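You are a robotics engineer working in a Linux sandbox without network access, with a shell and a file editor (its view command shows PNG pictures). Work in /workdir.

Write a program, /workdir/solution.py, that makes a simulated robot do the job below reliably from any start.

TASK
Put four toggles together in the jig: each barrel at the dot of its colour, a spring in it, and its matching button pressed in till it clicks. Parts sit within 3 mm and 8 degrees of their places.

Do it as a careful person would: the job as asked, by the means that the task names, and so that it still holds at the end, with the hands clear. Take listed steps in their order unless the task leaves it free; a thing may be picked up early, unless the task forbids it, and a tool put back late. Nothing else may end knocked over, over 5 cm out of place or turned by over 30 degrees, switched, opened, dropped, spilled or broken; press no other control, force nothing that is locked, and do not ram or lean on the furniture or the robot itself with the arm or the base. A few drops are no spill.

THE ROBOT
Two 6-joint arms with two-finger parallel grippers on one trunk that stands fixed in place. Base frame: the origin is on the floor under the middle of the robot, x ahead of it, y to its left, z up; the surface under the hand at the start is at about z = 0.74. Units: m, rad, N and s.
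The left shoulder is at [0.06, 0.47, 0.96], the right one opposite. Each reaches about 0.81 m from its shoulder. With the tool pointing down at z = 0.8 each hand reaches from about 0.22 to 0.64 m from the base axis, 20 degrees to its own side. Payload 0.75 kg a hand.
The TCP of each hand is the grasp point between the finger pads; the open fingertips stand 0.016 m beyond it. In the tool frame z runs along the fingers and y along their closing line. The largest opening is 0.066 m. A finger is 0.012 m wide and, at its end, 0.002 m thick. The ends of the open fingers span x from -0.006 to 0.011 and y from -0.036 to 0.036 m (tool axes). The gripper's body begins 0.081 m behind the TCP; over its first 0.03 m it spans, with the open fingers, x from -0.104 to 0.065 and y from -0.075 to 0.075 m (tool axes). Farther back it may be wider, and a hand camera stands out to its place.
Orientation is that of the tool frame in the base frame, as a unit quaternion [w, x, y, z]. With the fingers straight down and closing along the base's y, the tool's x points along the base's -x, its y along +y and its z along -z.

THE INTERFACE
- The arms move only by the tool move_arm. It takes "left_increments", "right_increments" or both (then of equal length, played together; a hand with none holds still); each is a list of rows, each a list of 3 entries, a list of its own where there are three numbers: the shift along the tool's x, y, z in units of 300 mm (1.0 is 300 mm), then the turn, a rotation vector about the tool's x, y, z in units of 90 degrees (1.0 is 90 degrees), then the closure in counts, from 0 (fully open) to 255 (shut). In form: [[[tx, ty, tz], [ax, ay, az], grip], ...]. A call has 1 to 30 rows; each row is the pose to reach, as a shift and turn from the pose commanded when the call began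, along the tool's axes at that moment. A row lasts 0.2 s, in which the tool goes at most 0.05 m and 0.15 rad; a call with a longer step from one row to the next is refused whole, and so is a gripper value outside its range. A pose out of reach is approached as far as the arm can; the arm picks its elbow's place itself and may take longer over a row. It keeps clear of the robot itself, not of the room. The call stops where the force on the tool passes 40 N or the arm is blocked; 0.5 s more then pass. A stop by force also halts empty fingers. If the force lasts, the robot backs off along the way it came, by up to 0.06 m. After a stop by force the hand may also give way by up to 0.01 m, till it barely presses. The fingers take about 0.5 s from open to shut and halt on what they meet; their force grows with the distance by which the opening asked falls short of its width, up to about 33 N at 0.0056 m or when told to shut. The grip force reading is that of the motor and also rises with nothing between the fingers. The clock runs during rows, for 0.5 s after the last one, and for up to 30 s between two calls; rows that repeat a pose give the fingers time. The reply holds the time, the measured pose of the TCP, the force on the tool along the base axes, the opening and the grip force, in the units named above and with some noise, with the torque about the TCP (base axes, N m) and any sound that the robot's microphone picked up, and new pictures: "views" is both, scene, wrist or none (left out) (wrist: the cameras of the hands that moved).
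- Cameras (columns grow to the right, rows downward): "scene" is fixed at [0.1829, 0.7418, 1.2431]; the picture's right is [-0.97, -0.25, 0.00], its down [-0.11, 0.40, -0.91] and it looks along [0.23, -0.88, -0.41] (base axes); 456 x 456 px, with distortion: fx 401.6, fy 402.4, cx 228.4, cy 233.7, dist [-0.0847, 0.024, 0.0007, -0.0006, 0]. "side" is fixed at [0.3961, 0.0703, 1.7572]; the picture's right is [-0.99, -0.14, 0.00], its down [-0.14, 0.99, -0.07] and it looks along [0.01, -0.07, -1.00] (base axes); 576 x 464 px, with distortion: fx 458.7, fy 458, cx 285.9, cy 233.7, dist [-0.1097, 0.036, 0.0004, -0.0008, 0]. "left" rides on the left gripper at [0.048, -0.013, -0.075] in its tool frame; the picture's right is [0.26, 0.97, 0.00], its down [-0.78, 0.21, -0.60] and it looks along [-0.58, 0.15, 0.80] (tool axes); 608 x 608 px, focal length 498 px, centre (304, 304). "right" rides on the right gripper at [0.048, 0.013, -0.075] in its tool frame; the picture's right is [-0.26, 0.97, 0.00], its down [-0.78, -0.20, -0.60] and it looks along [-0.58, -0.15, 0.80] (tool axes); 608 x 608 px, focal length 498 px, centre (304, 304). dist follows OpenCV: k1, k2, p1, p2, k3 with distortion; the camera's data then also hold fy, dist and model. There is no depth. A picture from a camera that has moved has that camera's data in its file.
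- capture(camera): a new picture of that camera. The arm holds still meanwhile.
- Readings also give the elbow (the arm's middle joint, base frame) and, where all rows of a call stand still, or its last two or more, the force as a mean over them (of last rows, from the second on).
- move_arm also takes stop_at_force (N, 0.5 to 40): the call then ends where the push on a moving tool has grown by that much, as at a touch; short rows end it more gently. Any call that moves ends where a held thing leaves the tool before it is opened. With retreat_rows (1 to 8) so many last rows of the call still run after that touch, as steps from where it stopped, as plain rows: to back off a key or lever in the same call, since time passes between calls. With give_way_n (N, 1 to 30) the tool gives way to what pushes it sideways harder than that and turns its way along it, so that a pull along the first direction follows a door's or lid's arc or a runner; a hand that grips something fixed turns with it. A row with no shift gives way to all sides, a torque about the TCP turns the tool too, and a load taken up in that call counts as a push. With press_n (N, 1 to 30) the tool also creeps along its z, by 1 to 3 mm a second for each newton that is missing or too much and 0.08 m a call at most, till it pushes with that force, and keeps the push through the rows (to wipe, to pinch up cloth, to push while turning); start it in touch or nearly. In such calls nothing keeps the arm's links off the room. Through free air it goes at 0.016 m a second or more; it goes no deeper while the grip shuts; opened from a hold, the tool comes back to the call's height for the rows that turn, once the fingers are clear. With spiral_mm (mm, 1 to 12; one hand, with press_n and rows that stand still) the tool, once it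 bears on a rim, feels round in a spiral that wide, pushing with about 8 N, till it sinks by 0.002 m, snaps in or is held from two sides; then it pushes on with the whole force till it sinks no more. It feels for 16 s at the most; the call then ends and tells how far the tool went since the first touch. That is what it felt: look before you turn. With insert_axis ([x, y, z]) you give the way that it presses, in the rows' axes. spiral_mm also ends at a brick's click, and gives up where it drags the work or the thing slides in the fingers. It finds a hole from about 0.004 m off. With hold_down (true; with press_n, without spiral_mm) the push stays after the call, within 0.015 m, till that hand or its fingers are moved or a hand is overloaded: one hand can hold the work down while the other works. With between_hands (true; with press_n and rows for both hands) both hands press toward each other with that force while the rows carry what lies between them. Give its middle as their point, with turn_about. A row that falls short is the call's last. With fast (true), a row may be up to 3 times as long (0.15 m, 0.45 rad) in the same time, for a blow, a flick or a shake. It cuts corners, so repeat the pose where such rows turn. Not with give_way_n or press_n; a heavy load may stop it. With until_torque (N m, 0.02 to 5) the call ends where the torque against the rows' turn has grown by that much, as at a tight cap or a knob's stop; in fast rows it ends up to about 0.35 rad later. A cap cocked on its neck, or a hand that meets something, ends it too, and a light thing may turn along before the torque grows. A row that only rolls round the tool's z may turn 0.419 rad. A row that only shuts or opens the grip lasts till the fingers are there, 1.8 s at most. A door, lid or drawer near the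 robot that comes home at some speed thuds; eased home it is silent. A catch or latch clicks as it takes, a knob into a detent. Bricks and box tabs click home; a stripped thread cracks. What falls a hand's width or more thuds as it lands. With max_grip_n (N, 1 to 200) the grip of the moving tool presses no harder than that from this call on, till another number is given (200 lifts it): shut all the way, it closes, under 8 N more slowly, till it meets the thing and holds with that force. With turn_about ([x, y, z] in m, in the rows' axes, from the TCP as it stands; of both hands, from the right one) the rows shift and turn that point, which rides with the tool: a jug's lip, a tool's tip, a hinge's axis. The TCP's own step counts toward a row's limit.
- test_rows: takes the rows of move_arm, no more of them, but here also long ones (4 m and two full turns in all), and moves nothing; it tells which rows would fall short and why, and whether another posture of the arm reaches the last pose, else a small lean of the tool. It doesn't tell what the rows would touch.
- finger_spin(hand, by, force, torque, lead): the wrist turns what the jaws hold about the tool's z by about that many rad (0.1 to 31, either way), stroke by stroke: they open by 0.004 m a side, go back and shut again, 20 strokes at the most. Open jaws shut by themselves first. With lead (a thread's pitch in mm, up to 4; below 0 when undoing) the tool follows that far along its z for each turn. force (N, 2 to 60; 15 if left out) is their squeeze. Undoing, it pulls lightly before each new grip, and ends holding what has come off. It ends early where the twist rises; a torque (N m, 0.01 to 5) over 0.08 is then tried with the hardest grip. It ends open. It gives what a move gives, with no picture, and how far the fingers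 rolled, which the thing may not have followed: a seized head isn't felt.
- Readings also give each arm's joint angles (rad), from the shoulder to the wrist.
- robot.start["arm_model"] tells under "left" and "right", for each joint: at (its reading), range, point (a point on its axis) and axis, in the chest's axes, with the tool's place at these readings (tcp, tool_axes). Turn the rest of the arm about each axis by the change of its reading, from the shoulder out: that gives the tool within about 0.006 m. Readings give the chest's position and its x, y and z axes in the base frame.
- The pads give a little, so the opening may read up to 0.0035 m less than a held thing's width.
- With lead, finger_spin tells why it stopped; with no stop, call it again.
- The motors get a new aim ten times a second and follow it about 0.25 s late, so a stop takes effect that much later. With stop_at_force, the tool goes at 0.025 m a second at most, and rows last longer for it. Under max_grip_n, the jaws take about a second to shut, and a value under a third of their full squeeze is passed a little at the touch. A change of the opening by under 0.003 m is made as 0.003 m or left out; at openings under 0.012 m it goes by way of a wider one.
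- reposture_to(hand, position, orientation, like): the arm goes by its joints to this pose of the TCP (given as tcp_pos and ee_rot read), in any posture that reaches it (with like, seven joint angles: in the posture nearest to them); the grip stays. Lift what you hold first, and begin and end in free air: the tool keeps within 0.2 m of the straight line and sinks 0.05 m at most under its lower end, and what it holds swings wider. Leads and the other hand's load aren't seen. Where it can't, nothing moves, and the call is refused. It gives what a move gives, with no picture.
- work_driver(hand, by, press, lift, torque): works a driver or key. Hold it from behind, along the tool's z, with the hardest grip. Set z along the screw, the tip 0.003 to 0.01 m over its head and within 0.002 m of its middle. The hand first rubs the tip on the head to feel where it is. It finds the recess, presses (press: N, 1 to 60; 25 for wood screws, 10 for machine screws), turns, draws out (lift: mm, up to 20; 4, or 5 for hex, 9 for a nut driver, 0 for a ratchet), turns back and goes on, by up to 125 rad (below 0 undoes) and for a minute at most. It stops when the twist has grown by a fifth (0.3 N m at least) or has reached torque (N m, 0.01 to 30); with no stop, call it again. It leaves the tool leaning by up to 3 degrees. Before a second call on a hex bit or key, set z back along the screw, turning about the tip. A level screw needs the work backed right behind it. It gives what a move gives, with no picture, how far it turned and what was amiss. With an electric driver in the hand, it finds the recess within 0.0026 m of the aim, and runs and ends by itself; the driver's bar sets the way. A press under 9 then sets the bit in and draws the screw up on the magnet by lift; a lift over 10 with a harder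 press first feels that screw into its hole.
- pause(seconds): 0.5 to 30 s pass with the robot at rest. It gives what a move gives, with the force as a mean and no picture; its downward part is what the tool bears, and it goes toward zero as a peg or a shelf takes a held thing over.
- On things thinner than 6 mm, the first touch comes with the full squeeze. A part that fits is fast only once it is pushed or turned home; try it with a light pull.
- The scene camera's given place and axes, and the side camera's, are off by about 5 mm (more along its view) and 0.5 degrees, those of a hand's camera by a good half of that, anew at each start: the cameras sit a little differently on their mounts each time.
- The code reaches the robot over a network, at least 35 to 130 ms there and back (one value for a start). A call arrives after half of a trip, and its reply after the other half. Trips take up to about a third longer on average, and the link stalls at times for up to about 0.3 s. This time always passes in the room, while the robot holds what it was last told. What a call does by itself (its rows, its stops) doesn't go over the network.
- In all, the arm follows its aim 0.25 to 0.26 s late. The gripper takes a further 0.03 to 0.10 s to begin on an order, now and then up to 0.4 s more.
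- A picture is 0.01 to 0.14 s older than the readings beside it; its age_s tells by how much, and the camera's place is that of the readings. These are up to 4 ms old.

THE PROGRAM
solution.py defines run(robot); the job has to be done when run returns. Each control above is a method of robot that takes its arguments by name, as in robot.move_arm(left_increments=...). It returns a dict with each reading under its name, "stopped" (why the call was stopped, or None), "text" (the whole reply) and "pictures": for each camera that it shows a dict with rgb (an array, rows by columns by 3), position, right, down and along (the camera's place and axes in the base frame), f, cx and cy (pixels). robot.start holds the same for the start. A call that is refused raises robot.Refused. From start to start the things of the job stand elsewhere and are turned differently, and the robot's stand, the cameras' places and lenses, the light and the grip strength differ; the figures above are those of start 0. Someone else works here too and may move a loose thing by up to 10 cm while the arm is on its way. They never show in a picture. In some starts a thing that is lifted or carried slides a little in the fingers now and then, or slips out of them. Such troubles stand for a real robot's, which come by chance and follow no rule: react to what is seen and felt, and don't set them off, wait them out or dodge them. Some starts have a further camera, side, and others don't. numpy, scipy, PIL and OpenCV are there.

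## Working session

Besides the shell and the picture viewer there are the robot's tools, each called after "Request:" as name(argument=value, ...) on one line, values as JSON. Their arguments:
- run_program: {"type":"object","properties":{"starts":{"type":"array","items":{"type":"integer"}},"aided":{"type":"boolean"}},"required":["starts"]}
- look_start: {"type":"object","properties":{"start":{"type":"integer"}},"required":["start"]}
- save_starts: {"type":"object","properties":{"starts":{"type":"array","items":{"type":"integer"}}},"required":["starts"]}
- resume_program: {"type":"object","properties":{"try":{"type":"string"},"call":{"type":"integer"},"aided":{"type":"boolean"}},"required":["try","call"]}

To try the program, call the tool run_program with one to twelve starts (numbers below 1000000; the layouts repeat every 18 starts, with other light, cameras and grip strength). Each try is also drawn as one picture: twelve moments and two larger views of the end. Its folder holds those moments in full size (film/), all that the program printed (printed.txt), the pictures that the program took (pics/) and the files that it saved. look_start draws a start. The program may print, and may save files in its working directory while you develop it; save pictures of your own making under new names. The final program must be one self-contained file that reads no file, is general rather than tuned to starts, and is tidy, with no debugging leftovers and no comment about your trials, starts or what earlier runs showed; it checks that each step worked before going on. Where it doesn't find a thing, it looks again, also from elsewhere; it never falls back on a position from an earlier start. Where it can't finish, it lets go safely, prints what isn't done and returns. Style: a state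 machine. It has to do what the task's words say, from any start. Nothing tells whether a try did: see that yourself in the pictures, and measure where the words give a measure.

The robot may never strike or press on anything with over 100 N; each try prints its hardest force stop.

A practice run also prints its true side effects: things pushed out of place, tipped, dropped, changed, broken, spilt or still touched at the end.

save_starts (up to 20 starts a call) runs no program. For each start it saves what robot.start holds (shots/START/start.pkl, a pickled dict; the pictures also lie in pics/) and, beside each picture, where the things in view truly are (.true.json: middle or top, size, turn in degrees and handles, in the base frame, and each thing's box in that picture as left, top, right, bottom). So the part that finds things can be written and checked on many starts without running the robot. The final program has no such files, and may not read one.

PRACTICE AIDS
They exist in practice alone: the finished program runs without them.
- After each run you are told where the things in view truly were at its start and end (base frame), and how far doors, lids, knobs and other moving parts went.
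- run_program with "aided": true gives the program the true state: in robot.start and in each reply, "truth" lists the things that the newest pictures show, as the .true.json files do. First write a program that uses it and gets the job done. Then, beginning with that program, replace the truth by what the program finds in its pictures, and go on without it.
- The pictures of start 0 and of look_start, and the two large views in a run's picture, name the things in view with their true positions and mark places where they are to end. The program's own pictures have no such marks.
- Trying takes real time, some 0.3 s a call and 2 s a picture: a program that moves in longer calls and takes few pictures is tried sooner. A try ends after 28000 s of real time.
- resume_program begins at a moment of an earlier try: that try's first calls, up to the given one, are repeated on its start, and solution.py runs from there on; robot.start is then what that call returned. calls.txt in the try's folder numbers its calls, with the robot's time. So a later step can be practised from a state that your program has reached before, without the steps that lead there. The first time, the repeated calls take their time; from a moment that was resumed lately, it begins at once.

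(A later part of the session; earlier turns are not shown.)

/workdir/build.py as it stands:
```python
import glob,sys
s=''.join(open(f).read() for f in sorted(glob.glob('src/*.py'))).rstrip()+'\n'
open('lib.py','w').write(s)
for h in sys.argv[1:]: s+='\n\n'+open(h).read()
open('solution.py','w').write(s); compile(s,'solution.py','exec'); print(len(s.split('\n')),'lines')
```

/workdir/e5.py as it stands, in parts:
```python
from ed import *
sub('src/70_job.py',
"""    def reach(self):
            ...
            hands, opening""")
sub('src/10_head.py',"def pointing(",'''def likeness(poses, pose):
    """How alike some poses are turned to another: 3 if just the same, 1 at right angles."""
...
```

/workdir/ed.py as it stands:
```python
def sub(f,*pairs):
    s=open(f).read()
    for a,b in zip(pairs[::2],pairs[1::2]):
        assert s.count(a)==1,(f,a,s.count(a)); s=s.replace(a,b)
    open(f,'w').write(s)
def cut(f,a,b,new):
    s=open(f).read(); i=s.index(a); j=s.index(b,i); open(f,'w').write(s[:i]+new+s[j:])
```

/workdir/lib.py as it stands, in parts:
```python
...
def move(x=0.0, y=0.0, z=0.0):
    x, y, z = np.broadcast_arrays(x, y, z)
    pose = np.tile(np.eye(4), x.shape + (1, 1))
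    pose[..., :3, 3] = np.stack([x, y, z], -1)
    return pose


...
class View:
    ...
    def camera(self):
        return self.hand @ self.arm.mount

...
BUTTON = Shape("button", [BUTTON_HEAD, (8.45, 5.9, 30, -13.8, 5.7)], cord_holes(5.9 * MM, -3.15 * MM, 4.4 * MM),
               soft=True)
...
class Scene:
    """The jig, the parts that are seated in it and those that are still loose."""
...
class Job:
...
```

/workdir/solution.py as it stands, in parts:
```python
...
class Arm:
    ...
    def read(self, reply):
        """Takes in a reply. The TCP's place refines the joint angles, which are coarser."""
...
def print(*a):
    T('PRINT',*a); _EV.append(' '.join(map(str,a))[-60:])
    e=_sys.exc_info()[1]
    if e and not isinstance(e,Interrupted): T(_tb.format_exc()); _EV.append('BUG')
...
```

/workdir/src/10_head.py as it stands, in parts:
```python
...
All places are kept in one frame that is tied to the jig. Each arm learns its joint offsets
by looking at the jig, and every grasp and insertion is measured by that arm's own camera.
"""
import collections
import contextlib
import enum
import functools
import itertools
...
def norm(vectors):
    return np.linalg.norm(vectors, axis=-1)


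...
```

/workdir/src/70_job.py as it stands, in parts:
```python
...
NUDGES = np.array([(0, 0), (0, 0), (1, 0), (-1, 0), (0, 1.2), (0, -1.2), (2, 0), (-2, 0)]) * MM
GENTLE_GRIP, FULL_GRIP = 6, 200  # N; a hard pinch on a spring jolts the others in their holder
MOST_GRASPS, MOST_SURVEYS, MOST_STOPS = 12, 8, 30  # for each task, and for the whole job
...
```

Request:
run_program(starts=[2027,2028,2029,2030,2031,2032], aided=true)

```text
start 2027: the program ran to its end; ended at 837 s after 422 calls; force stops 0; side effects: none; picture: runs/030_start2027/film.png
truly, at the start (base frame, m): red toggle barrel middle [0.388, 0.123, 0.757], turned -175.0 degrees; toggle spring middle [0.325, -0.003, 0.753], turned -72.0 degrees; yellow toggle barrel middle [0.265, 0.141, 0.757], turned 109.0 degrees; toggle spring middle [0.336, -0.037, 0.753], turned -72.0 degrees; green toggle barrel middle [0.474, 0.125, 0.757], turned -48.0 degrees; toggle spring middle [0.347, -0.072, 0.753], turned -72.0 degrees; blue toggle barrel middle [0.299, 0.076, 0.757], turned -83.0 degrees; toggle spring middle [0.358, -0.106, 0.753], turned -72.0 degrees; red toggle button middle [0.337, -0.233, 0.759], turned -94.0 degrees; yellow toggle button middle [0.388, -0.189, 0.759], turned -94.0 degrees; green toggle button middle [0.34, -0.185, 0.759], turned -94.0 degrees; blue toggle button middle [0.384, -0.237, 0.759], turned -94.0 degrees; spring holder middle [0.341, -0.055, 0.744], turned -72.0 degrees; button holder middle [0.362, -0.211, 0.745], turned -94.0 degrees; white cord reel middle [0.418, 0.32, 0.761], turned -90.0 degrees; orange cord reel middle [0.479, 0.32, 0.761], turned -90.0 degrees
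truly, at the end (base frame, m): red toggle barrel middle [0.488, 0.018, 0.765], turned -89.0 degrees; toggle spring middle [0.487, 0.018, 0.759], turned -74.0 degrees; yellow toggle barrel middle [0.488, -0.034, 0.765], turned 90.0 degrees; toggle spring middle [0.489, -0.138, 0.759], turned -13.0 degrees; green toggle barrel middle [0.489, -0.086, 0.765], turned 90.0 degrees; toggle spring middle [0.489, -0.085, 0.759], turned -45.0 degrees; blue toggle barrel middle [0.489, -0.138, 0.765], turned -90.0 degrees; toggle spring middle [0.488, -0.034, 0.759], turned 16.0 degrees; red toggle button middle [0.488, 0.018, 0.782], turned 92.0 degrees; yellow toggle button middle [0.488, -0.034, 0.782], turned -91.0 degrees; green toggle button middle [0.489, -0.086, 0.782], turned -90.0 degrees; blue toggle button middle [0.489, -0.138, 0.782], turned -91.0 degrees; sample case middle [0.38, -0.56, 0.75], turned -90.0 degrees; half-round ring middle [0.38, -0.388, 0.745], turned -105.0 degrees; strap buckle middle [0.31, -0.332, 0.746], turned -82.0 degrees; folded green shorts middle [0.497, 0.563, 0.763], turned -89.0 degrees
real 401 cpu 47 MB 299 ba2:set_down | All four toggles are put together.

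start 2028: the program ran to its end; ended at 708 s after 389 calls; force stops 0; side effects: none; picture: runs/030_start2028/film.png
truly, at the start (base frame, m): red toggle barrel middle [0.415, 0.071, 0.757], turned 75.0 degrees; toggle spring middle [0.289, -0.035, 0.753], turned -85.0 degrees; yellow toggle barrel middle [0.314, 0.048, 0.757], turned -84.0 degrees; toggle spring middle [0.293, -0.071, 0.753], turned -85.0 degrees; green toggle barrel middle [0.402, -0.002, 0.757], turned -98.0 degrees; toggle spring middle [0.296, -0.107, 0.753], turned -85.0 degrees; blue toggle barrel middle [0.26, 0.086, 0.757], turned 48.0 degrees; toggle spring middle [0.3, -0.143, 0.753], turned -85.0 degrees; red toggle button middle [0.345, -0.287, 0.759], turned -82.0 degrees; yellow toggle button middle [0.386, -0.233, 0.759], turned -82.0 degrees; green toggle button middle [0.338, -0.239, 0.759], turned -82.0 degrees; blue toggle button middle [0.392, -0.28, 0.759], turned -82.0 degrees; button holder middle [0.365, -0.26, 0.745], turned -82.0 degrees; spring holder middle [0.294, -0.089, 0.744], turned -85.0 degrees; strap buckle middle [0.31, -0.382, 0.746], turned -82.0 degrees; oval cord lock middle [0.45, -0.382, 0.746], turned -160.0 degrees
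truly, at the end (base frame, m): red toggle barrel middle [0.488, -0.032, 0.765], turned 90.0 degrees; toggle spring middle [0.489, -0.188, 0.759], turned -47.0 degrees; yellow toggle barrel middle [0.488, -0.084, 0.765], turned -90.0 degrees; green toggle barrel middle [0.488, -0.136, 0.765], turned -90.0 degrees; blue toggle barrel middle [0.489, -0.187, 0.765], turned -90.0 degrees; red toggle button middle [0.488, -0.032, 0.782], turned 90.0 degrees; yellow toggle button middle [0.488, -0.084, 0.782], turned -90.0 degrees; green toggle button middle [0.488, -0.136, 0.782], turned -89.0 degrees; blue toggle button middle [0.489, -0.187, 0.782], turned -90.0 degrees; half-round ring middle [0.38, -0.438, 0.745], turned -105.0 degrees; sample case middle [0.38, -0.61, 0.75], turned -90.0 degrees; strap buckle middle [0.31, -0.382, 0.746], turned -82.0 degrees; folded green shorts middle [0.497, 0.513, 0.763], turned -89.0 degrees; folded green shorts middle [0.483, 0.503, 0.747], turned -91.0 degrees; oval cord lock middle [0.45, -0.382, 0.746], turned -160.0 degrees; strap slider middle [0.52, -0.438, 0.745], turned -10.0 degrees
real 357 cpu 44 MB 324 All four toggles are put together.

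start 2029: the program ran to its end; ended at 756 s after 404 calls; force stops 0; side effects: none; picture: runs/030_start2029/film.png
truly, at the start (base frame, m): red toggle barrel middle [0.481, 0.008, 0.757], turned -113.0 degrees; toggle spring middle [0.404, -0.099, 0.753], turned -93.0 degrees; yellow toggle barrel middle [0.36, -0.022, 0.757], turned 172.0 degrees; toggle spring middle [0.402, -0.135, 0.753], turned -93.0 degrees; green toggle barrel middle [0.543, 0.007, 0.757], turned -71.0 degrees; toggle spring middle [0.4, -0.171, 0.753], turned -93.0 degrees; blue toggle barrel middle [0.318, -0.119, 0.757], turned 140.0 degrees; toggle spring middle [0.398, -0.207, 0.753], turned -93.0 degrees; red toggle button middle [0.35, -0.351, 0.759], turned -77.0 degrees; yellow toggle button middle [0.386, -0.294, 0.759], turned -77.0 degrees; green toggle button middle [0.339, -0.305, 0.759], turned -77.0 degrees; blue toggle button middle [0.397, -0.341, 0.759], turned -77.0 degrees; button holder middle [0.368, -0.323, 0.745], turned -77.0 degrees; strap buckle middle [0.36, -0.432, 0.746], turned -82.0 degrees; half-round ring middle [0.43, -0.488, 0.745], turned -105.0 degrees; oval cord lock middle [0.5, -0.432, 0.746], turned -160.0 degrees
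truly, at the end (base frame, m): red toggle barrel middle [0.539, -0.082, 0.765], turned -90.0 degrees; yellow toggle barrel middle [0.538, -0.134, 0.765], turned 91.0 degrees; green toggle barrel middle [0.538, -0.185, 0.765], turned -90.0 degrees; blue toggle barrel middle [0.539, -0.237, 0.765], turned 90.0 degrees; red toggle button middle [0.539, -0.082, 0.782], turned -90.0 degrees; yellow toggle button middle [0.538, -0.134, 0.782], turned -90.0 degrees; green toggle button middle [0.538, -0.185, 0.782], turned -90.0 degrees; blue toggle button middle [0.539, -0.237, 0.782], turned -90.0 degrees; strap buckle middle [0.36, -0.432, 0.746], turned -82.0 degrees; half-round ring middle [0.43, -0.488, 0.745], turned -105.0 degrees; button holder middle [0.368, -0.323, 0.745], turned -77.0 degrees; oval cord lock middle [0.5, -0.432, 0.746], turned -160.0 degrees; sample case middle [0.43, -0.66, 0.75], turned -90.0 degrees; folded green shorts middle [0.546, 0.463, 0.763], turned -89.0 degrees; folded green shorts middle [0.533, 0.453, 0.747], turned -91.0 degrees; strap slider middle [0.57, -0.488, 0.745], turned -10.0 degrees
real 383 cpu 43 MB 311 All four toggles are put together.

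start 2030: the program ran to its end; ended at 834 s after 438 calls; force stops 0; side effects: none; picture: runs/030_start2030/film.png
truly, at the start (base frame, m): red toggle barrel middle [0.477, 0.202, 0.757], turned -103.0 degrees; toggle spring middle [0.279, 0.097, 0.753], turned -102.0 degrees; yellow toggle barrel middle [0.22, 0.209, 0.757], turned 90.0 degrees; toggle spring middle [0.272, 0.062, 0.753], turned -102.0 degrees; green toggle barrel middle [0.316, 0.175, 0.757], turned -82.0 degrees; toggle spring middle [0.264, 0.027, 0.753], turned -102.0 degrees; blue toggle barrel middle [0.275, 0.215, 0.757], turned 8.0 degrees; toggle spring middle [0.257, -0.008, 0.753], turned -102.0 degrees; red toggle button middle [0.289, -0.124, 0.759], turned -113.0 degrees; yellow toggle button middle [0.352, -0.098, 0.759], turned -113.0 degrees; green toggle button middle [0.308, -0.08, 0.759], turned -113.0 degrees; blue toggle button middle [0.334, -0.143, 0.759], turned -113.0 degrees; white cord reel middle [0.368, 0.42, 0.761], turned -90.0 degrees; orange cord reel middle [0.429, 0.42, 0.761], turned -90.0 degrees; red cord reel middle [0.491, 0.42, 0.761], turned -90.0 degrees; black cord reel middle [0.552, 0.42, 0.761], turned -90.0 degrees
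truly, at the end (base frame, m): red toggle barrel middle [0.438, 0.117, 0.765], turned -90.0 degrees; yellow toggle barrel middle [0.438, 0.065, 0.765], turned -91.0 degrees; toggle spring middle [0.438, -0.037, 0.759], turned -105.0 degrees; green toggle barrel middle [0.438, 0.013, 0.765], turned -90.0 degrees; blue toggle barrel middle [0.438, -0.037, 0.765], turned -90.0 degrees; red toggle button middle [0.438, 0.117, 0.782], turned -89.0 degrees; yellow toggle button middle [0.438, 0.065, 0.782], turned -92.0 degrees; green toggle button middle [0.438, 0.013, 0.782], turned -90.0 degrees; blue toggle button middle [0.438, -0.037, 0.782], turned -89.0 degrees; sample case middle [0.33, -0.46, 0.75], turned -90.0 degrees; white cord reel middle [0.368, 0.42, 0.761], turned -90.0 degrees; orange cord reel middle [0.429, 0.42, 0.761], turned -90.0 degrees; reel holder middle [0.46, 0.5, 0.762], turned 0.0 degrees; sample case lid middle [0.502, -0.46, 0.764], turned -90.0 degrees; red cord reel middle [0.491, 0.42, 0.761], turned -90.0 degrees; folded green shorts middle [0.446, 0.663, 0.763], turned -89.0 degrees
real 413 cpu 46 MB 314 All four toggles are put together.

start 2031: the program ran to its end; ended at 796 s after 408 calls; force stops 0; side effects: none; picture: runs/030_start2031/film.png
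truly, at the start (base frame, m): red toggle barrel middle [0.496, 0.19, 0.757], turned 166.0 degrees; toggle spring middle [0.33, 0.052, 0.753], turned -95.0 degrees; yellow toggle barrel middle [0.256, 0.161, 0.757], turned -28.0 degrees; toggle spring middle [0.326, 0.016, 0.753], turned -95.0 degrees; green toggle barrel middle [0.263, 0.103, 0.757], turned -70.0 degrees; toggle spring middle [0.323, -0.02, 0.753], turned -95.0 degrees; blue toggle barrel middle [0.343, 0.169, 0.757], turned -152.0 degrees; toggle spring middle [0.32, -0.056, 0.753], turned -95.0 degrees; red toggle button middle [0.368, -0.198, 0.759], turned -101.0 degrees; yellow toggle button middle [0.424, -0.16, 0.759], turned -101.0 degrees; green toggle button middle [0.377, -0.151, 0.759], turned -101.0 degrees; blue toggle button middle [0.415, -0.207, 0.759], turned -101.0 degrees; white cord reel middle [0.368, 0.37, 0.761], turned -90.0 degrees; orange cord reel middle [0.429, 0.37, 0.761], turned -90.0 degrees; red cord reel middle [0.491, 0.37, 0.761], turned -90.0 degrees; spring holder middle [0.325, -0.002, 0.744], turned -95.0 degrees
truly, at the end (base frame, m): red toggle barrel middle [0.438, 0.068, 0.765], turned -90.0 degrees; toggle spring middle [0.438, 0.067, 0.759], turned -128.0 degrees; yellow toggle barrel middle [0.438, 0.016, 0.765], turned 90.0 degrees; toggle spring middle [0.438, 0.017, 0.759], turned -133.0 degrees; green toggle barrel middle [0.438, -0.036, 0.765], turned -90.0 degrees; toggle spring middle [0.437, -0.036, 0.759], turned -48.0 degrees; blue toggle barrel middle [0.438, -0.087, 0.765], turned 91.0 degrees; toggle spring middle [0.438, -0.088, 0.759], turned -85.0 degrees; red toggle button middle [0.438, 0.068, 0.782], turned 91.0 degrees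; yellow toggle button middle [0.438, 0.016, 0.782], turned -90.0 degrees; green toggle button middle [0.438, -0.036, 0.782], turned -90.0 degrees; blue toggle button middle [0.438, -0.087, 0.782], turned -89.0 degrees; sample case middle [0.33, -0.51, 0.75], turned -90.0 degrees; white cord reel middle [0.368, 0.37, 0.761], turned -90.0 degrees; orange cord reel middle [0.429, 0.37, 0.761], turned -90.0 degrees; folded green shorts middle [0.447, 0.613, 0.763], turned -89.0 degrees
real 390 cpu 45 MB 293 All four toggles are put together.

start 2032: the program ran to its end; ended at 1046 s after 512 calls; force stops 0; side effects: none; picture: runs/030_start2032/film.png
truly, at the start (base frame, m): red toggle barrel middle [0.283, 0.127, 0.757], turned 9.0 degrees; toggle spring middle [0.323, 0.066, 0.753], turned -96.0 degrees; yellow toggle barrel middle [0.227, 0.161, 0.757], turned -27.0 degrees; toggle spring middle [0.319, 0.031, 0.753], turned -96.0 degrees; green toggle barrel middle [0.332, 0.171, 0.757], turned -69.0 degrees; toggle spring middle [0.315, -0.005, 0.753], turned -96.0 degrees; blue toggle barrel middle [0.337, 0.124, 0.757], turned -71.0 degrees; toggle spring middle [0.311, -0.041, 0.753], turned -96.0 degrees; red toggle button middle [0.238, -0.2, 0.759], turned -76.0 degrees; yellow toggle button middle [0.273, -0.142, 0.759], turned -76.0 degrees; green toggle button middle [0.226, -0.154, 0.759], turned -76.0 degrees; blue toggle button middle [0.285, -0.189, 0.759], turned -76.0 degrees; spring holder middle [0.317, 0.013, 0.744], turned -96.0 degrees; button holder middle [0.255, -0.171, 0.745], turned -76.0 degrees; white cord reel middle [0.368, 0.37, 0.761], turned -90.0 degrees; strap buckle middle [0.26, -0.282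, 0.746], turned -82.0 degrees
truly, at the end (base frame, m): red toggle barrel middle [0.438, 0.067, 0.765], turned 90.0 degrees; toggle spring middle [0.438, 0.066, 0.759], turned -135.0 degrees; yellow toggle barrel middle [0.439, 0.016, 0.765], turned 90.0 degrees; toggle spring middle [0.438, 0.016, 0.759], turned -136.0 degrees; green toggle barrel middle [0.438, -0.035, 0.765], turned 90.0 degrees; toggle spring middle [0.438, -0.088, 0.759], turned -76.0 degrees; blue toggle barrel middle [0.438, -0.088, 0.765], turned 90.0 degrees; toggle spring middle [0.438, -0.035, 0.759], turned -49.0 degrees; red toggle button middle [0.438, 0.067, 0.782], turned 90.0 degrees; yellow toggle button middle [0.439, 0.016, 0.782], turned -89.0 degrees; green toggle button middle [0.438, -0.035, 0.782], turned 90.0 degrees; blue toggle button middle [0.438, -0.088, 0.782], turned -90.0 degrees; sample case middle [0.33, -0.51, 0.75], turned -90.0 degrees; white cord reel middle [0.368, 0.37, 0.761], turned -90.0 degrees; orange cord reel middle [0.429, 0.37, 0.761], turned -90.0 degrees; reel holder middle [0.46, 0.45, 0.762], turned 0.0 degrees
real 516 cpu 73 MB 333 ba3:survey | ba3:set_down | bu0:set_down | All four toggles are put together.
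```

```bash
cd /workdir && cat > h_shift.py <<'E'
_sd=Job.set_down; _done=set()
def _set_down(j):
    r=_sd(j)
    if j.part.shape is BUTTON and j.task not in _done:
        _done.add(j.task); j.part.pose=move(-0.03,-0.055)@j.part.pose; _EV.append('SHIFT')
    return r
Job.set_down=_set_down
E
python3 build.py h_log.py h_shift.py
```

```text
1950 lines
```

Request:
run_program(starts=[2034,2036,2038,2039,2044,2050], aided=true)

```text
start 2034: the program ran to its end; ended at 1105 s after 512 calls; force stops 0; side effects: none; picture: runs/031_start2034/film.png
truly, at the start (base frame, m): red toggle barrel middle [0.504, 0.196, 0.757], turned -98.0 degrees; toggle spring middle [0.394, 0.058, 0.753], turned -102.0 degrees; yellow toggle barrel middle [0.399, 0.172, 0.757], turned -70.0 degrees; toggle spring middle [0.387, 0.023, 0.753], turned -102.0 degrees; green toggle barrel middle [0.318, 0.016, 0.757], turned -69.0 degrees; toggle spring middle [0.379, -0.012, 0.753], turned -102.0 degrees; blue toggle barrel middle [0.308, -0.032, 0.757], turned 36.0 degrees; toggle spring middle [0.371, -0.047, 0.753], turned -102.0 degrees; red toggle button middle [0.394, -0.189, 0.759], turned -116.0 degrees; yellow toggle button middle [0.458, -0.167, 0.759], turned -116.0 degrees; green toggle button middle [0.415, -0.146, 0.759], turned -116.0 degrees; blue toggle button middle [0.437, -0.21, 0.759], turned -116.0 degrees; button holder middle [0.426, -0.178, 0.745], turned -116.0 degrees; spring holder middle [0.383, 0.005, 0.744], turned -102.0 degrees; strap buckle middle [0.36, -0.282, 0.746], turned -82.0 degrees; oval cord lock middle [0.5, -0.282, 0.746], turned -160.0 degrees
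truly, at the end (base frame, m): red toggle barrel middle [0.538, 0.068, 0.765], turned -92.0 degrees; toggle spring middle [0.538, -0.036, 0.759], turned -106.0 degrees; yellow toggle barrel middle [0.538, 0.016, 0.765], turned -91.0 degrees; green toggle barrel middle [0.538, -0.037, 0.765], turned -90.0 degrees; blue toggle barrel middle [0.538, -0.088, 0.765], turned -90.0 degrees; red toggle button middle [0.538, 0.068, 0.782], turned 87.0 degrees; yellow toggle button middle [0.538, 0.016, 0.782], turned 87.0 degrees; green toggle button middle [0.538, -0.037, 0.782], turned -90.0 degrees; blue toggle button middle [0.538, -0.088, 0.782], turned -90.0 degrees; sample case middle [0.43, -0.51, 0.75], turned -90.0 degrees; white cord reel middle [0.468, 0.37, 0.761], turned -90.0 degrees; half-round ring middle [0.43, -0.338, 0.745], turned -105.0 degrees; strap buckle middle [0.36, -0.282, 0.746], turned -82.0 degrees; orange cord reel middle [0.529, 0.37, 0.761], turned -90.0 degrees; folded green shorts middle [0.546, 0.613, 0.763], turned -89.0 degrees; folded green shorts middle [0.533, 0.603, 0.747], turned -91.0 degrees
real 659 cpu 104 MB 337 bu0:set_down | SHIFT | bu0:survey | bu0:examine | bu1:set_down | SHIFT | bu1:survey | bu1:examine | All four toggles are put together.

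start 2036: the program ran to its end; ended at 1145 s after 557 calls; force stops 0; side effects: none; picture: runs/031_start2036/film.png
truly, at the start (base frame, m): red toggle barrel middle [0.533, 0.176, 0.757], turned 60.0 degrees; toggle spring middle [0.447, 0.043, 0.753], turned -94.0 degrees; yellow toggle barrel middle [0.361, 0.139, 0.757], turned 48.0 degrees; toggle spring middle [0.445, 0.007, 0.753], turned -94.0 degrees; green toggle barrel middle [0.42, 0.182, 0.757], turned -58.0 degrees; toggle spring middle [0.442, -0.028, 0.753], turned -94.0 degrees; blue toggle barrel middle [0.326, 0.054, 0.757], turned 133.0 degrees; toggle spring middle [0.44, -0.064, 0.753], turned -94.0 degrees; red toggle button middle [0.419, -0.217, 0.759], turned -63.0 degrees; yellow toggle button middle [0.44, -0.152, 0.759], turned -63.0 degrees; green toggle button middle [0.397, -0.174, 0.759], turned -63.0 degrees; blue toggle button middle [0.462, -0.195, 0.759], turned -63.0 degrees; button holder middle [0.429, -0.184, 0.745], turned -63.0 degrees; spring holder middle [0.443, -0.01, 0.744], turned -94.0 degrees; strap buckle middle [0.36, -0.282, 0.746], turned -82.0 degrees; oval cord lock middle [0.5, -0.282, 0.746], turned -160.0 degrees
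truly, at the end (base frame, m): red toggle barrel middle [0.538, 0.067, 0.765], turned 90.0 degrees; toggle spring middle [0.538, -0.087, 0.759], turned -62.0 degrees; yellow toggle barrel middle [0.538, 0.016, 0.765], turned 90.0 degrees; toggle spring middle [0.537, -0.037, 0.759], turned -117.0 degrees; green toggle barrel middle [0.537, -0.037, 0.765], turned 91.0 degrees; toggle spring middle [0.538, 0.015, 0.759], turned -150.0 degrees; blue toggle barrel middle [0.538, -0.088, 0.765], turned 90.0 degrees; toggle spring middle [0.538, 0.067, 0.759], turned -127.0 degrees; red toggle button middle [0.538, 0.067, 0.782], turned 90.0 degrees; yellow toggle button middle [0.538, 0.016, 0.782], turned 91.0 degrees; green toggle button middle [0.537, -0.037, 0.782], turned -88.0 degrees; blue toggle button middle [0.538, -0.088, 0.782], turned -90.0 degrees; sample case middle [0.43, -0.51, 0.75], turned -90.0 degrees; white cord reel middle [0.468, 0.37, 0.761], turned -90.0 degrees; half-round ring middle [0.43, -0.338, 0.745], turned -105.0 degrees; strap buckle middle [0.36, -0.282, 0.746], turned -82.0 degrees
real 673 cpu 110 MB 362 ba1:set_down | ba2:set_down | bu0:set_down | SHIFT | bu0:survey | bu0:examine | bu1:set_down | SHIFT | bu1:survey | bu1:examine | All four toggles are put together.

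start 2038: the program ran to its end; ended at 1386 s after 611 calls; force stops 0; side effects: none; picture: runs/031_start2038/film.png
truly, at the start (base frame, m): red toggle barrel middle [0.387, 0.146, 0.757], turned -52.0 degrees; toggle spring middle [0.349, 0.053, 0.753], turned -57.0 degrees; yellow toggle barrel middle [0.382, 0.203, 0.757], turned -62.0 degrees; toggle spring middle [0.368, 0.023, 0.753], turned -57.0 degrees; green toggle barrel middle [0.465, 0.119, 0.757], turned -119.0 degrees; toggle spring middle [0.388, -0.007, 0.753], turned -57.0 degrees; blue toggle barrel middle [0.302, 0.173, 0.757], turned -114.0 degrees; toggle spring middle [0.407, -0.037, 0.753], turned -57.0 degrees; red toggle button middle [0.409, -0.195, 0.759], turned -99.0 degrees; yellow toggle button middle [0.464, -0.155, 0.759], turned -99.0 degrees; green toggle button middle [0.416, -0.148, 0.759], turned -99.0 degrees; blue toggle button middle [0.457, -0.203, 0.759], turned -99.0 degrees; white cord reel middle [0.468, 0.37, 0.761], turned -90.0 degrees; orange cord reel middle [0.529, 0.37, 0.761], turned -90.0 degrees; button holder middle [0.436, -0.175, 0.745], turned -99.0 degrees; spring holder middle [0.378, 0.008, 0.744], turned -57.0 degrees
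truly, at the end (base frame, m): red toggle barrel middle [0.538, 0.068, 0.765], turned -90.0 degrees; yellow toggle barrel middle [0.538, 0.016, 0.765], turned 88.0 degrees; green toggle barrel middle [0.537, -0.037, 0.765], turned 90.0 degrees; blue toggle barrel middle [0.539, -0.088, 0.765], turned -90.0 degrees; toggle spring middle [0.538, -0.036, 0.759], turned 8.0 degrees; red toggle button middle [0.538, 0.068, 0.782], turned 89.0 degrees; yellow toggle button middle [0.538, 0.016, 0.782], turned 87.0 degrees; green toggle button middle [0.537, -0.037, 0.782], turned -90.0 degrees; blue toggle button middle [0.539, -0.088, 0.782], turned -89.0 degrees; sample case middle [0.43, -0.51, 0.75], turned -90.0 degrees; white cord reel middle [0.468, 0.37, 0.761], turned -90.0 degrees; half-round ring middle [0.43, -0.338, 0.745], turned -105.0 degrees; strap buckle middle [0.36, -0.282, 0.746], turned -82.0 degrees; orange cord reel middle [0.529, 0.37, 0.761], turned -90.0 degrees; folded green shorts middle [0.547, 0.613, 0.763], turned -89.0 degrees; reel holder middle [0.56, 0.45, 0.762], turned 0.0 degrees
real 843 cpu 170 MB 361 ba0:survey | ba2:set_down | sp1:examine | sp2:examine | sp3:examine | bu0:set_down | SHIFT | bu0:survey | bu0:examine | bu1:set_down | SHIFT | bu1:survey | bu1:examine | All four toggles are put together.

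start 2039: the program ran to its end; ended at 1067 s after 515 calls; force stops 0; side effects: none; picture: runs/031_start2039/film.png
truly, at the start (base frame, m): red toggle barrel middle [0.547, 0.113, 0.757], turned -146.0 degrees; toggle spring middle [0.412, -0.022, 0.753], turned -106.0 degrees; yellow toggle barrel middle [0.382, 0.13, 0.757], turned -88.0 degrees; toggle spring middle [0.402, -0.056, 0.753], turned -106.0 degrees; green toggle barrel middle [0.504, 0.098, 0.757], turned -80.0 degrees; toggle spring middle [0.393, -0.091, 0.753], turned -106.0 degrees; blue toggle barrel middle [0.437, 0.106, 0.757], turned 63.0 degrees; toggle spring middle [0.383, -0.126, 0.753], turned -106.0 degrees; red toggle button middle [0.345, -0.262, 0.759], turned -69.0 degrees; yellow toggle button middle [0.373, -0.2, 0.759], turned -69.0 degrees; green toggle button middle [0.328, -0.217, 0.759], turned -69.0 degrees; blue toggle button middle [0.39, -0.245, 0.759], turned -69.0 degrees; button holder middle [0.359, -0.231, 0.745], turned -69.0 degrees; strap buckle middle [0.36, -0.332, 0.746], turned -82.0 degrees; spring holder middle [0.398, -0.074, 0.744], turned -106.0 degrees; oval cord lock middle [0.5, -0.332, 0.746], turned -160.0 degrees
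truly, at the end (base frame, m): red toggle barrel middle [0.539, 0.017, 0.765], turned -90.0 degrees; toggle spring middle [0.538, -0.034, 0.759], turned -136.0 degrees; yellow toggle barrel middle [0.538, -0.034, 0.765], turned 91.0 degrees; toggle spring middle [0.538, -0.139, 0.759], turned -73.0 degrees; green toggle barrel middle [0.537, -0.086, 0.765], turned 90.0 degrees; toggle spring middle [0.538, -0.087, 0.759], turned -109.0 degrees; blue toggle barrel middle [0.538, -0.138, 0.765], turned 90.0 degrees; toggle spring middle [0.539, 0.017, 0.759], turned -120.0 degrees; red toggle button middle [0.539, 0.017, 0.782], turned 89.0 degrees; yellow toggle button middle [0.538, -0.034, 0.782], turned 92.0 degrees; green toggle button middle [0.537, -0.086, 0.782], turned 90.0 degrees; blue toggle button middle [0.538, -0.138, 0.782], turned -91.0 degrees; sample case middle [0.43, -0.56, 0.75], turned -90.0 degrees; half-round ring middle [0.43, -0.388, 0.745], turned -105.0 degrees; strap buckle middle [0.36, -0.332, 0.746], turned -82.0 degrees; white cord reel middle [0.468, 0.32, 0.761], turned -90.0 degrees
real 593 cpu 84 MB 328 ba1:set_down | ba2:set_down | bu0:set_down | SHIFT | bu0:survey | bu0:examine | All four toggles are put together.

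start 2044: the program ran to its end; ended at 1052 s after 508 calls; force stops 0; side effects: none; picture: runs/031_start2044/film.png
truly, at the start (base frame, m): red toggle barrel middle [0.528, 0.116, 0.757], turned -17.0 degrees; toggle spring middle [0.421, 0.014, 0.753], turned -80.0 degrees; yellow toggle barrel middle [0.436, 0.124, 0.757], turned 132.0 degrees; toggle spring middle [0.427, -0.022, 0.753], turned -80.0 degrees; green toggle barrel middle [0.363, 0.046, 0.757], turned -112.0 degrees; toggle spring middle [0.433, -0.057, 0.753], turned -80.0 degrees; blue toggle barrel middle [0.351, 0.113, 0.757], turned -131.0 degrees; toggle spring middle [0.439, -0.093, 0.753], turned -80.0 degrees; red toggle button middle [0.377, -0.244, 0.759], turned -80.0 degrees; yellow toggle button middle [0.416, -0.188, 0.759], turned -80.0 degrees; green toggle button middle [0.369, -0.196, 0.759], turned -80.0 degrees; blue toggle button middle [0.424, -0.236, 0.759], turned -80.0 degrees; button holder middle [0.396, -0.216, 0.745], turned -80.0 degrees; spring holder middle [0.43, -0.039, 0.744], turned -80.0 degrees; strap buckle middle [0.36, -0.332, 0.746], turned -82.0 degrees; oval cord lock middle [0.5, -0.332, 0.746], turned -160.0 degrees
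truly, at the end (base frame, m): red toggle barrel middle [0.538, 0.018, 0.765], turned 89.0 degrees; yellow toggle barrel middle [0.538, -0.035, 0.765], turned 90.0 degrees; green toggle barrel middle [0.538, -0.086, 0.765], turned -90.0 degrees; toggle spring middle [0.537, -0.034, 0.759], turned -24.0 degrees; blue toggle barrel middle [0.538, -0.138, 0.765], turned -90.0 degrees; red toggle button middle [0.538, 0.018, 0.782], turned 88.0 degrees; yellow toggle button middle [0.538, -0.035, 0.782], turned 90.0 degrees; green toggle button middle [0.538, -0.086, 0.782], turned -91.0 degrees; blue toggle button middle [0.538, -0.138, 0.782], turned -91.0 degrees; sample case middle [0.43, -0.56, 0.75], turned -90.0 degrees; half-round ring middle [0.43, -0.388, 0.745], turned -105.0 degrees; strap buckle middle [0.36, -0.332, 0.746], turned -82.0 degrees; white cord reel middle [0.468, 0.32, 0.761], turned -90.0 degrees; folded green shorts middle [0.546, 0.563, 0.763], turned -89.0 degrees; folded green shorts middle [0.533, 0.553, 0.747], turned -91.0 degrees; oval cord lock middle [0.5, -0.332, 0.746], turned -160.0 degrees
real 611 cpu 80 MB 352 bu0:set_down | SHIFT | bu0:survey | bu0:examine | All four toggles are put together.

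start 2050: the program ran to its end; ended at 902 s after 440 calls; force stops 0; side effects: none; picture: runs/031_start2050/film.png
truly, at the start (base frame, m): red toggle barrel middle [0.283, 0.127, 0.757], turned 9.0 degrees; toggle spring middle [0.323, 0.066, 0.753], turned -96.0 degrees; yellow toggle barrel middle [0.227, 0.161, 0.757], turned -27.0 degrees; toggle spring middle [0.319, 0.031, 0.753], turned -96.0 degrees; green toggle barrel middle [0.332, 0.171, 0.757], turned -69.0 degrees; toggle spring middle [0.315, -0.005, 0.753], turned -96.0 degrees; blue toggle barrel middle [0.337, 0.124, 0.757], turned -71.0 degrees; toggle spring middle [0.311, -0.041, 0.753], turned -96.0 degrees; red toggle button middle [0.238, -0.2, 0.759], turned -76.0 degrees; yellow toggle button middle [0.273, -0.142, 0.759], turned -76.0 degrees; green toggle button middle [0.226, -0.154, 0.759], turned -76.0 degrees; blue toggle button middle [0.285, -0.189, 0.759], turned -76.0 degrees; button holder middle [0.255, -0.171, 0.745], turned -76.0 degrees; spring holder middle [0.317, 0.013, 0.744], turned -96.0 degrees; oval cord lock middle [0.4, -0.282, 0.746], turned -160.0 degrees; strap buckle middle [0.26, -0.282, 0.746], turned -82.0 degrees
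truly, at the end (base frame, m): red toggle barrel middle [0.438, 0.068, 0.765], turned 90.0 degrees; yellow toggle barrel middle [0.438, 0.016, 0.765], turned 90.0 degrees; green toggle barrel middle [0.437, -0.036, 0.765], turned 90.0 degrees; toggle spring middle [0.438, 0.017, 0.759], turned -137.0 degrees; blue toggle barrel middle [0.439, -0.088, 0.765], turned -90.0 degrees; red toggle button middle [0.438, 0.068, 0.782], turned 91.0 degrees; yellow toggle button middle [0.438, 0.016, 0.782], turned -90.0 degrees; green toggle button middle [0.437, -0.036, 0.782], turned 90.0 degrees; blue toggle button middle [0.439, -0.088, 0.782], turned -91.0 degrees; sample case middle [0.33, -0.51, 0.75], turned -90.0 degrees; white cord reel middle [0.368, 0.37, 0.761], turned -90.0 degrees; orange cord reel middle [0.429, 0.37, 0.761], turned -90.0 degrees; reel holder middle [0.46, 0.45, 0.762], turned 0.0 degrees; folded green shorts middle [0.447, 0.613, 0.763], turned -89.0 degrees; sample case lid middle [0.502, -0.51, 0.764], turned -90.0 degrees; half-round ring middle [0.33, -0.338, 0.745], turned -105.0 degrees
real 527 cpu 74 MB 318 bu0:set_down | SHIFT | bu0:survey | bu0:examine | All four toggles are put together.
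```

```bash
cd /workdir && cat > e1.py <<'E'
from ed import *
sub('src/10_head.py','''by looking at the jig, and every grasp and insertion is measured by that arm's own camera.
''','''by looking at the jig, and every grasp and insertion is measured by that arm's own camera.

The job is a state machine. It begins with CALIBRATE and FIND_ALL. Then each part goes through
CHOOSE, REACH, GRASP, CARRY, INSERT, PRESS (buttons only) and VERIFY, and at last come INSPECT and FINISH.
SET_DOWN makes way for a new grasp; SURVEY, EXAMINE, PUSH_HOME and RECOVER deal with what goes amiss.
''')
sub('src/70_job.py','# N; a hard pinch on a spring jolts the others in their holder','# N; a spring is held gently till it is out of its holder')
E
python3 e1.py; cat > h_hide.py <<'E'
_SURVEYS=99; _LIMIT=3000
_si=Scene.sightings; _H=[]
def _sight(s,views,materials,fallen):
    F=_si(s,views,materials,fallen)
    if not _H:
        name=['red toggle button','green toggle barrel','toggle spring'][round((s.jig[0,3]-.438)/.05)]
        t=[t for t in _J[0].arms[0].robot.start['truth'] if t['name']==name][0]; _H.append(np.array(t['centre'])); _EV.append('HIDE '+name)
    return [p for p in F if norm((p.place-_H[0])[:2])>.024]
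Scene.sightings=_sight
E
python3 build.py h_log.py h_hide.py
```

```text
1956 lines
```

Request:
run_program(starts=[2033,2035,2048], aided=true)

```text
start 2033: the program ran to its end; ended at 1455 s after 608 calls; force stops 0; side effects: none; picture: runs/032_start2033/film.png
truly, at the start (base frame, m): red toggle barrel middle [0.519, 0.089, 0.757], turned -2.0 degrees; toggle spring middle [0.315, -0.092, 0.753], turned -102.0 degrees; yellow toggle barrel middle [0.308, 0.079, 0.757], turned -81.0 degrees; toggle spring middle [0.308, -0.127, 0.753], turned -102.0 degrees; green toggle barrel middle [0.384, -0.007, 0.757], turned -111.0 degrees; toggle spring middle [0.3, -0.162, 0.753], turned -102.0 degrees; blue toggle barrel middle [0.339, 0.015, 0.757], turned -129.0 degrees; toggle spring middle [0.293, -0.197, 0.753], turned -102.0 degrees; red toggle button middle [0.395, -0.3, 0.759], turned -109.0 degrees; yellow toggle button middle [0.456, -0.271, 0.759], turned -109.0 degrees; green toggle button middle [0.411, -0.255, 0.759], turned -109.0 degrees; blue toggle button middle [0.44, -0.316, 0.759], turned -109.0 degrees; white cord reel middle [0.418, 0.27, 0.761], turned -90.0 degrees; button holder middle [0.425, -0.286, 0.745], turned -109.0 degrees; spring holder middle [0.304, -0.144, 0.744], turned -102.0 degrees; strap buckle middle [0.31, -0.382, 0.746], turned -82.0 degrees
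truly, at the end (base frame, m): red toggle barrel middle [0.488, -0.032, 0.765], turned -90.0 degrees; toggle spring middle [0.316, -0.092, 0.753], turned -102.0 degrees; yellow toggle barrel middle [0.487, -0.085, 0.765], turned -90.0 degrees; toggle spring middle [0.488, -0.188, 0.759], turned -12.0 degrees; green toggle barrel middle [0.384, -0.007, 0.757], turned -111.0 degrees; toggle spring middle [0.488, -0.085, 0.759], turned -11.0 degrees; blue toggle barrel middle [0.488, -0.188, 0.765], turned 91.0 degrees; toggle spring middle [0.489, -0.032, 0.759], turned -135.0 degrees; red toggle button middle [0.488, -0.032, 0.782], turned -88.0 degrees; yellow toggle button middle [0.487, -0.085, 0.782], turned -90.0 degrees; green toggle button middle [0.411, -0.255, 0.759], turned -109.0 degrees; blue toggle button middle [0.488, -0.188, 0.782], turned -89.0 degrees; half-round ring middle [0.38, -0.438, 0.745], turned -105.0 degrees; strap buckle middle [0.31, -0.382, 0.746], turned -82.0 degrees; sample case middle [0.38, -0.61, 0.75], turned -90.0 degrees; folded green shorts middle [0.497, 0.513, 0.763], turned -89.0 degrees
real 1057 cpu 327 MB 444 HIDE green toggle barrel | ba0:survey | ba2:survey | ba2:survey | ba2:survey | ba2:survey | ba2:survey | ba2:survey | ba2:survey | ba2:survey | sp0:examine | sp1:examine | sp3:examine | bu0:examine | bu1:examine | bu3:examine | arrel, the green toggle's spring, the green toggle's button.

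start 2035: the program ran to its end; ended at 1437 s after 602 calls; force stops 0; side effects: none; picture: runs/032_start2035/film.png
truly, at the start (base frame, m): red toggle barrel middle [0.594, 0.228, 0.757], turned 60.0 degrees; toggle spring middle [0.405, 0.106, 0.753], turned -89.0 degrees; yellow toggle barrel middle [0.413, 0.233, 0.757], turned 178.0 degrees; toggle spring middle [0.406, 0.07, 0.753], turned -89.0 degrees; green toggle barrel middle [0.315, 0.09, 0.757], turned -86.0 degrees; toggle spring middle [0.407, 0.034, 0.753], turned -89.0 degrees; blue toggle barrel middle [0.333, 0.034, 0.757], turned 96.0 degrees; toggle spring middle [0.408, -0.002, 0.753], turned -89.0 degrees; red toggle button middle [0.337, -0.129, 0.759], turned -122.0 degrees; yellow toggle button middle [0.403, -0.114, 0.759], turned -122.0 degrees; green toggle button middle [0.362, -0.088, 0.759], turned -122.0 degrees; blue toggle button middle [0.377, -0.154, 0.759], turned -122.0 degrees; spring holder middle [0.407, 0.052, 0.744], turned -89.0 degrees; button holder middle [0.37, -0.121, 0.745], turned -122.0 degrees; strap buckle middle [0.36, -0.232, 0.746], turned -82.0 degrees; white cord reel middle [0.468, 0.42, 0.761], turned -90.0 degrees
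truly, at the end (base frame, m): red toggle barrel middle [0.538, 0.118, 0.765], turned 90.0 degrees; toggle spring middle [0.405, 0.106, 0.753], turned -89.0 degrees; yellow toggle barrel middle [0.538, 0.065, 0.765], turned -91.0 degrees; toggle spring middle [0.538, 0.013, 0.759], turned -169.0 degrees; green toggle barrel middle [0.538, 0.014, 0.765], turned -90.0 degrees; toggle spring middle [0.538, 0.065, 0.759], turned -135.0 degrees; blue toggle barrel middle [0.538, -0.039, 0.765], turned 90.0 degrees; toggle spring middle [0.538, 0.118, 0.759], turned -115.0 degrees; red toggle button middle [0.538, 0.118, 0.782], turned -91.0 degrees; yellow toggle button middle [0.538, 0.065, 0.782], turned -92.0 degrees; green toggle button middle [0.538, 0.014, 0.782], turned -90.0 degrees; blue toggle button middle [0.377, -0.154, 0.759], turned -122.0 degrees; sample case middle [0.43, -0.46, 0.75], turned -90.0 degrees; white cord reel middle [0.468, 0.42, 0.761], turned -90.0 degrees; orange cord reel middle [0.529, 0.42, 0.761], turned -90.0 degrees; half-round ring middle [0.43, -0.288, 0.745], turned -105.0 degrees
real 1039 cpu 284 MB 401 HIDE toggle spring | sp3:survey | sp3:examine | sp3:survey | sp3:examine | sp3:survey | sp3:examine | sp3:survey | sp3:survey | sp3:examine | sp3:survey | sp3:examine | sp3:survey | sp3:survey | bu0:examine | bu1:examine | bu2:examine | ot done: the blue toggle's spring, the blue toggle's button.

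start 2048: the program ran to its end; ended at 1381 s after 605 calls; force stops 0; side effects: none; picture: runs/032_start2048/film.png
truly, at the start (base frame, m): red toggle barrel middle [0.477, 0.202, 0.757], turned -103.0 degrees; toggle spring middle [0.279, 0.097, 0.753], turned -102.0 degrees; yellow toggle barrel middle [0.22, 0.209, 0.757], turned 90.0 degrees; toggle spring middle [0.272, 0.062, 0.753], turned -102.0 degrees; green toggle barrel middle [0.316, 0.175, 0.757], turned -82.0 degrees; toggle spring middle [0.264, 0.027, 0.753], turned -102.0 degrees; blue toggle barrel middle [0.275, 0.215, 0.757], turned 8.0 degrees; toggle spring middle [0.257, -0.008, 0.753], turned -102.0 degrees; red toggle button middle [0.289, -0.124, 0.759], turned -113.0 degrees; yellow toggle button middle [0.352, -0.098, 0.759], turned -113.0 degrees; green toggle button middle [0.308, -0.08, 0.759], turned -113.0 degrees; blue toggle button middle [0.334, -0.143, 0.759], turned -113.0 degrees; orange cord reel middle [0.429, 0.42, 0.761], turned -90.0 degrees; red cord reel middle [0.491, 0.42, 0.761], turned -90.0 degrees; white cord reel middle [0.368, 0.42, 0.761], turned -90.0 degrees; black cord reel middle [0.552, 0.42, 0.761], turned -90.0 degrees
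truly, at the end (base frame, m): red toggle barrel middle [0.437, 0.119, 0.765], turned -90.0 degrees; toggle spring middle [0.438, 0.119, 0.759], turned -70.0 degrees; yellow toggle barrel middle [0.438, 0.066, 0.765], turned -90.0 degrees; toggle spring middle [0.438, 0.066, 0.759], turned -104.0 degrees; green toggle barrel middle [0.438, 0.014, 0.765], turned -91.0 degrees; toggle spring middle [0.438, 0.015, 0.759], turned -101.0 degrees; blue toggle barrel middle [0.438, -0.038, 0.765], turned -90.0 degrees; toggle spring middle [0.438, -0.037, 0.759], turned -124.0 degrees; red toggle button middle [0.289, -0.123, 0.759], turned -111.0 degrees; yellow toggle button middle [0.438, 0.066, 0.782], turned -90.0 degrees; green toggle button middle [0.438, 0.014, 0.782], turned -92.0 degrees; blue toggle button middle [0.438, -0.038, 0.782], turned -90.0 degrees; sample case middle [0.33, -0.46, 0.75], turned -90.0 degrees; white cord reel middle [0.368, 0.42, 0.761], turned -90.0 degrees; orange cord reel middle [0.429, 0.42, 0.761], turned -90.0 degrees; reel holder middle [0.46, 0.5, 0.762], turned 0.0 degrees
real 981 cpu 242 MB 440 HIDE red toggle button | bu0:survey | bu0:examine | bu0:survey | bu0:examine | bu0:survey | bu0:examine | bu0:survey | bu0:examine | bu0:survey | bu0:survey | bu0:survey | bu0:survey | Not done: the red toggle's button.
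```

```bash
cd /workdir && python3 build.py && cp solution.py final1.py && awk 'length>120' solution.py | wc -l; grep -nE "truth|open\(|pickle|aided|debug|TODO|trial|start [0-9]" solution.py; grep -n "print(" solution.py | cut -c1-130; python3 - <<'E'
import ast,re,collections
src=open('/workdir/solution.py').read(); t=ast.parse(src); words=collections.Counter(re.findall(r'\w+',src))
names=[n.name for n in ast.walk(t) if isinstance(n,(ast.FunctionDef,ast.ClassDef))]+[x.id for n in ast.walk(t) if isinstance(n,ast.Assign) for g in n.targets for x in ast.walk(g) if isinstance(x,ast.Name)]+[a.asname or a.name for n in ast.walk(t) if isinstance(n,(ast.Import,ast.ImportFrom)) for a in n.names]
print('unused:',sorted({n for n in names if words[n]<2}))
E
```

```text
1859 lines
0
1356:                print(f"The step '{state.value}' ended early: {reason}")
1444:                print("The jig was not found.")
1449:                print(f"The {arm.side} arm could not be calibrated on the jig.")
1853:        print("Not done: " + ", ".join(missing) + "." if missing else "All four toggles are put together.")
unused: ['__str__']
```

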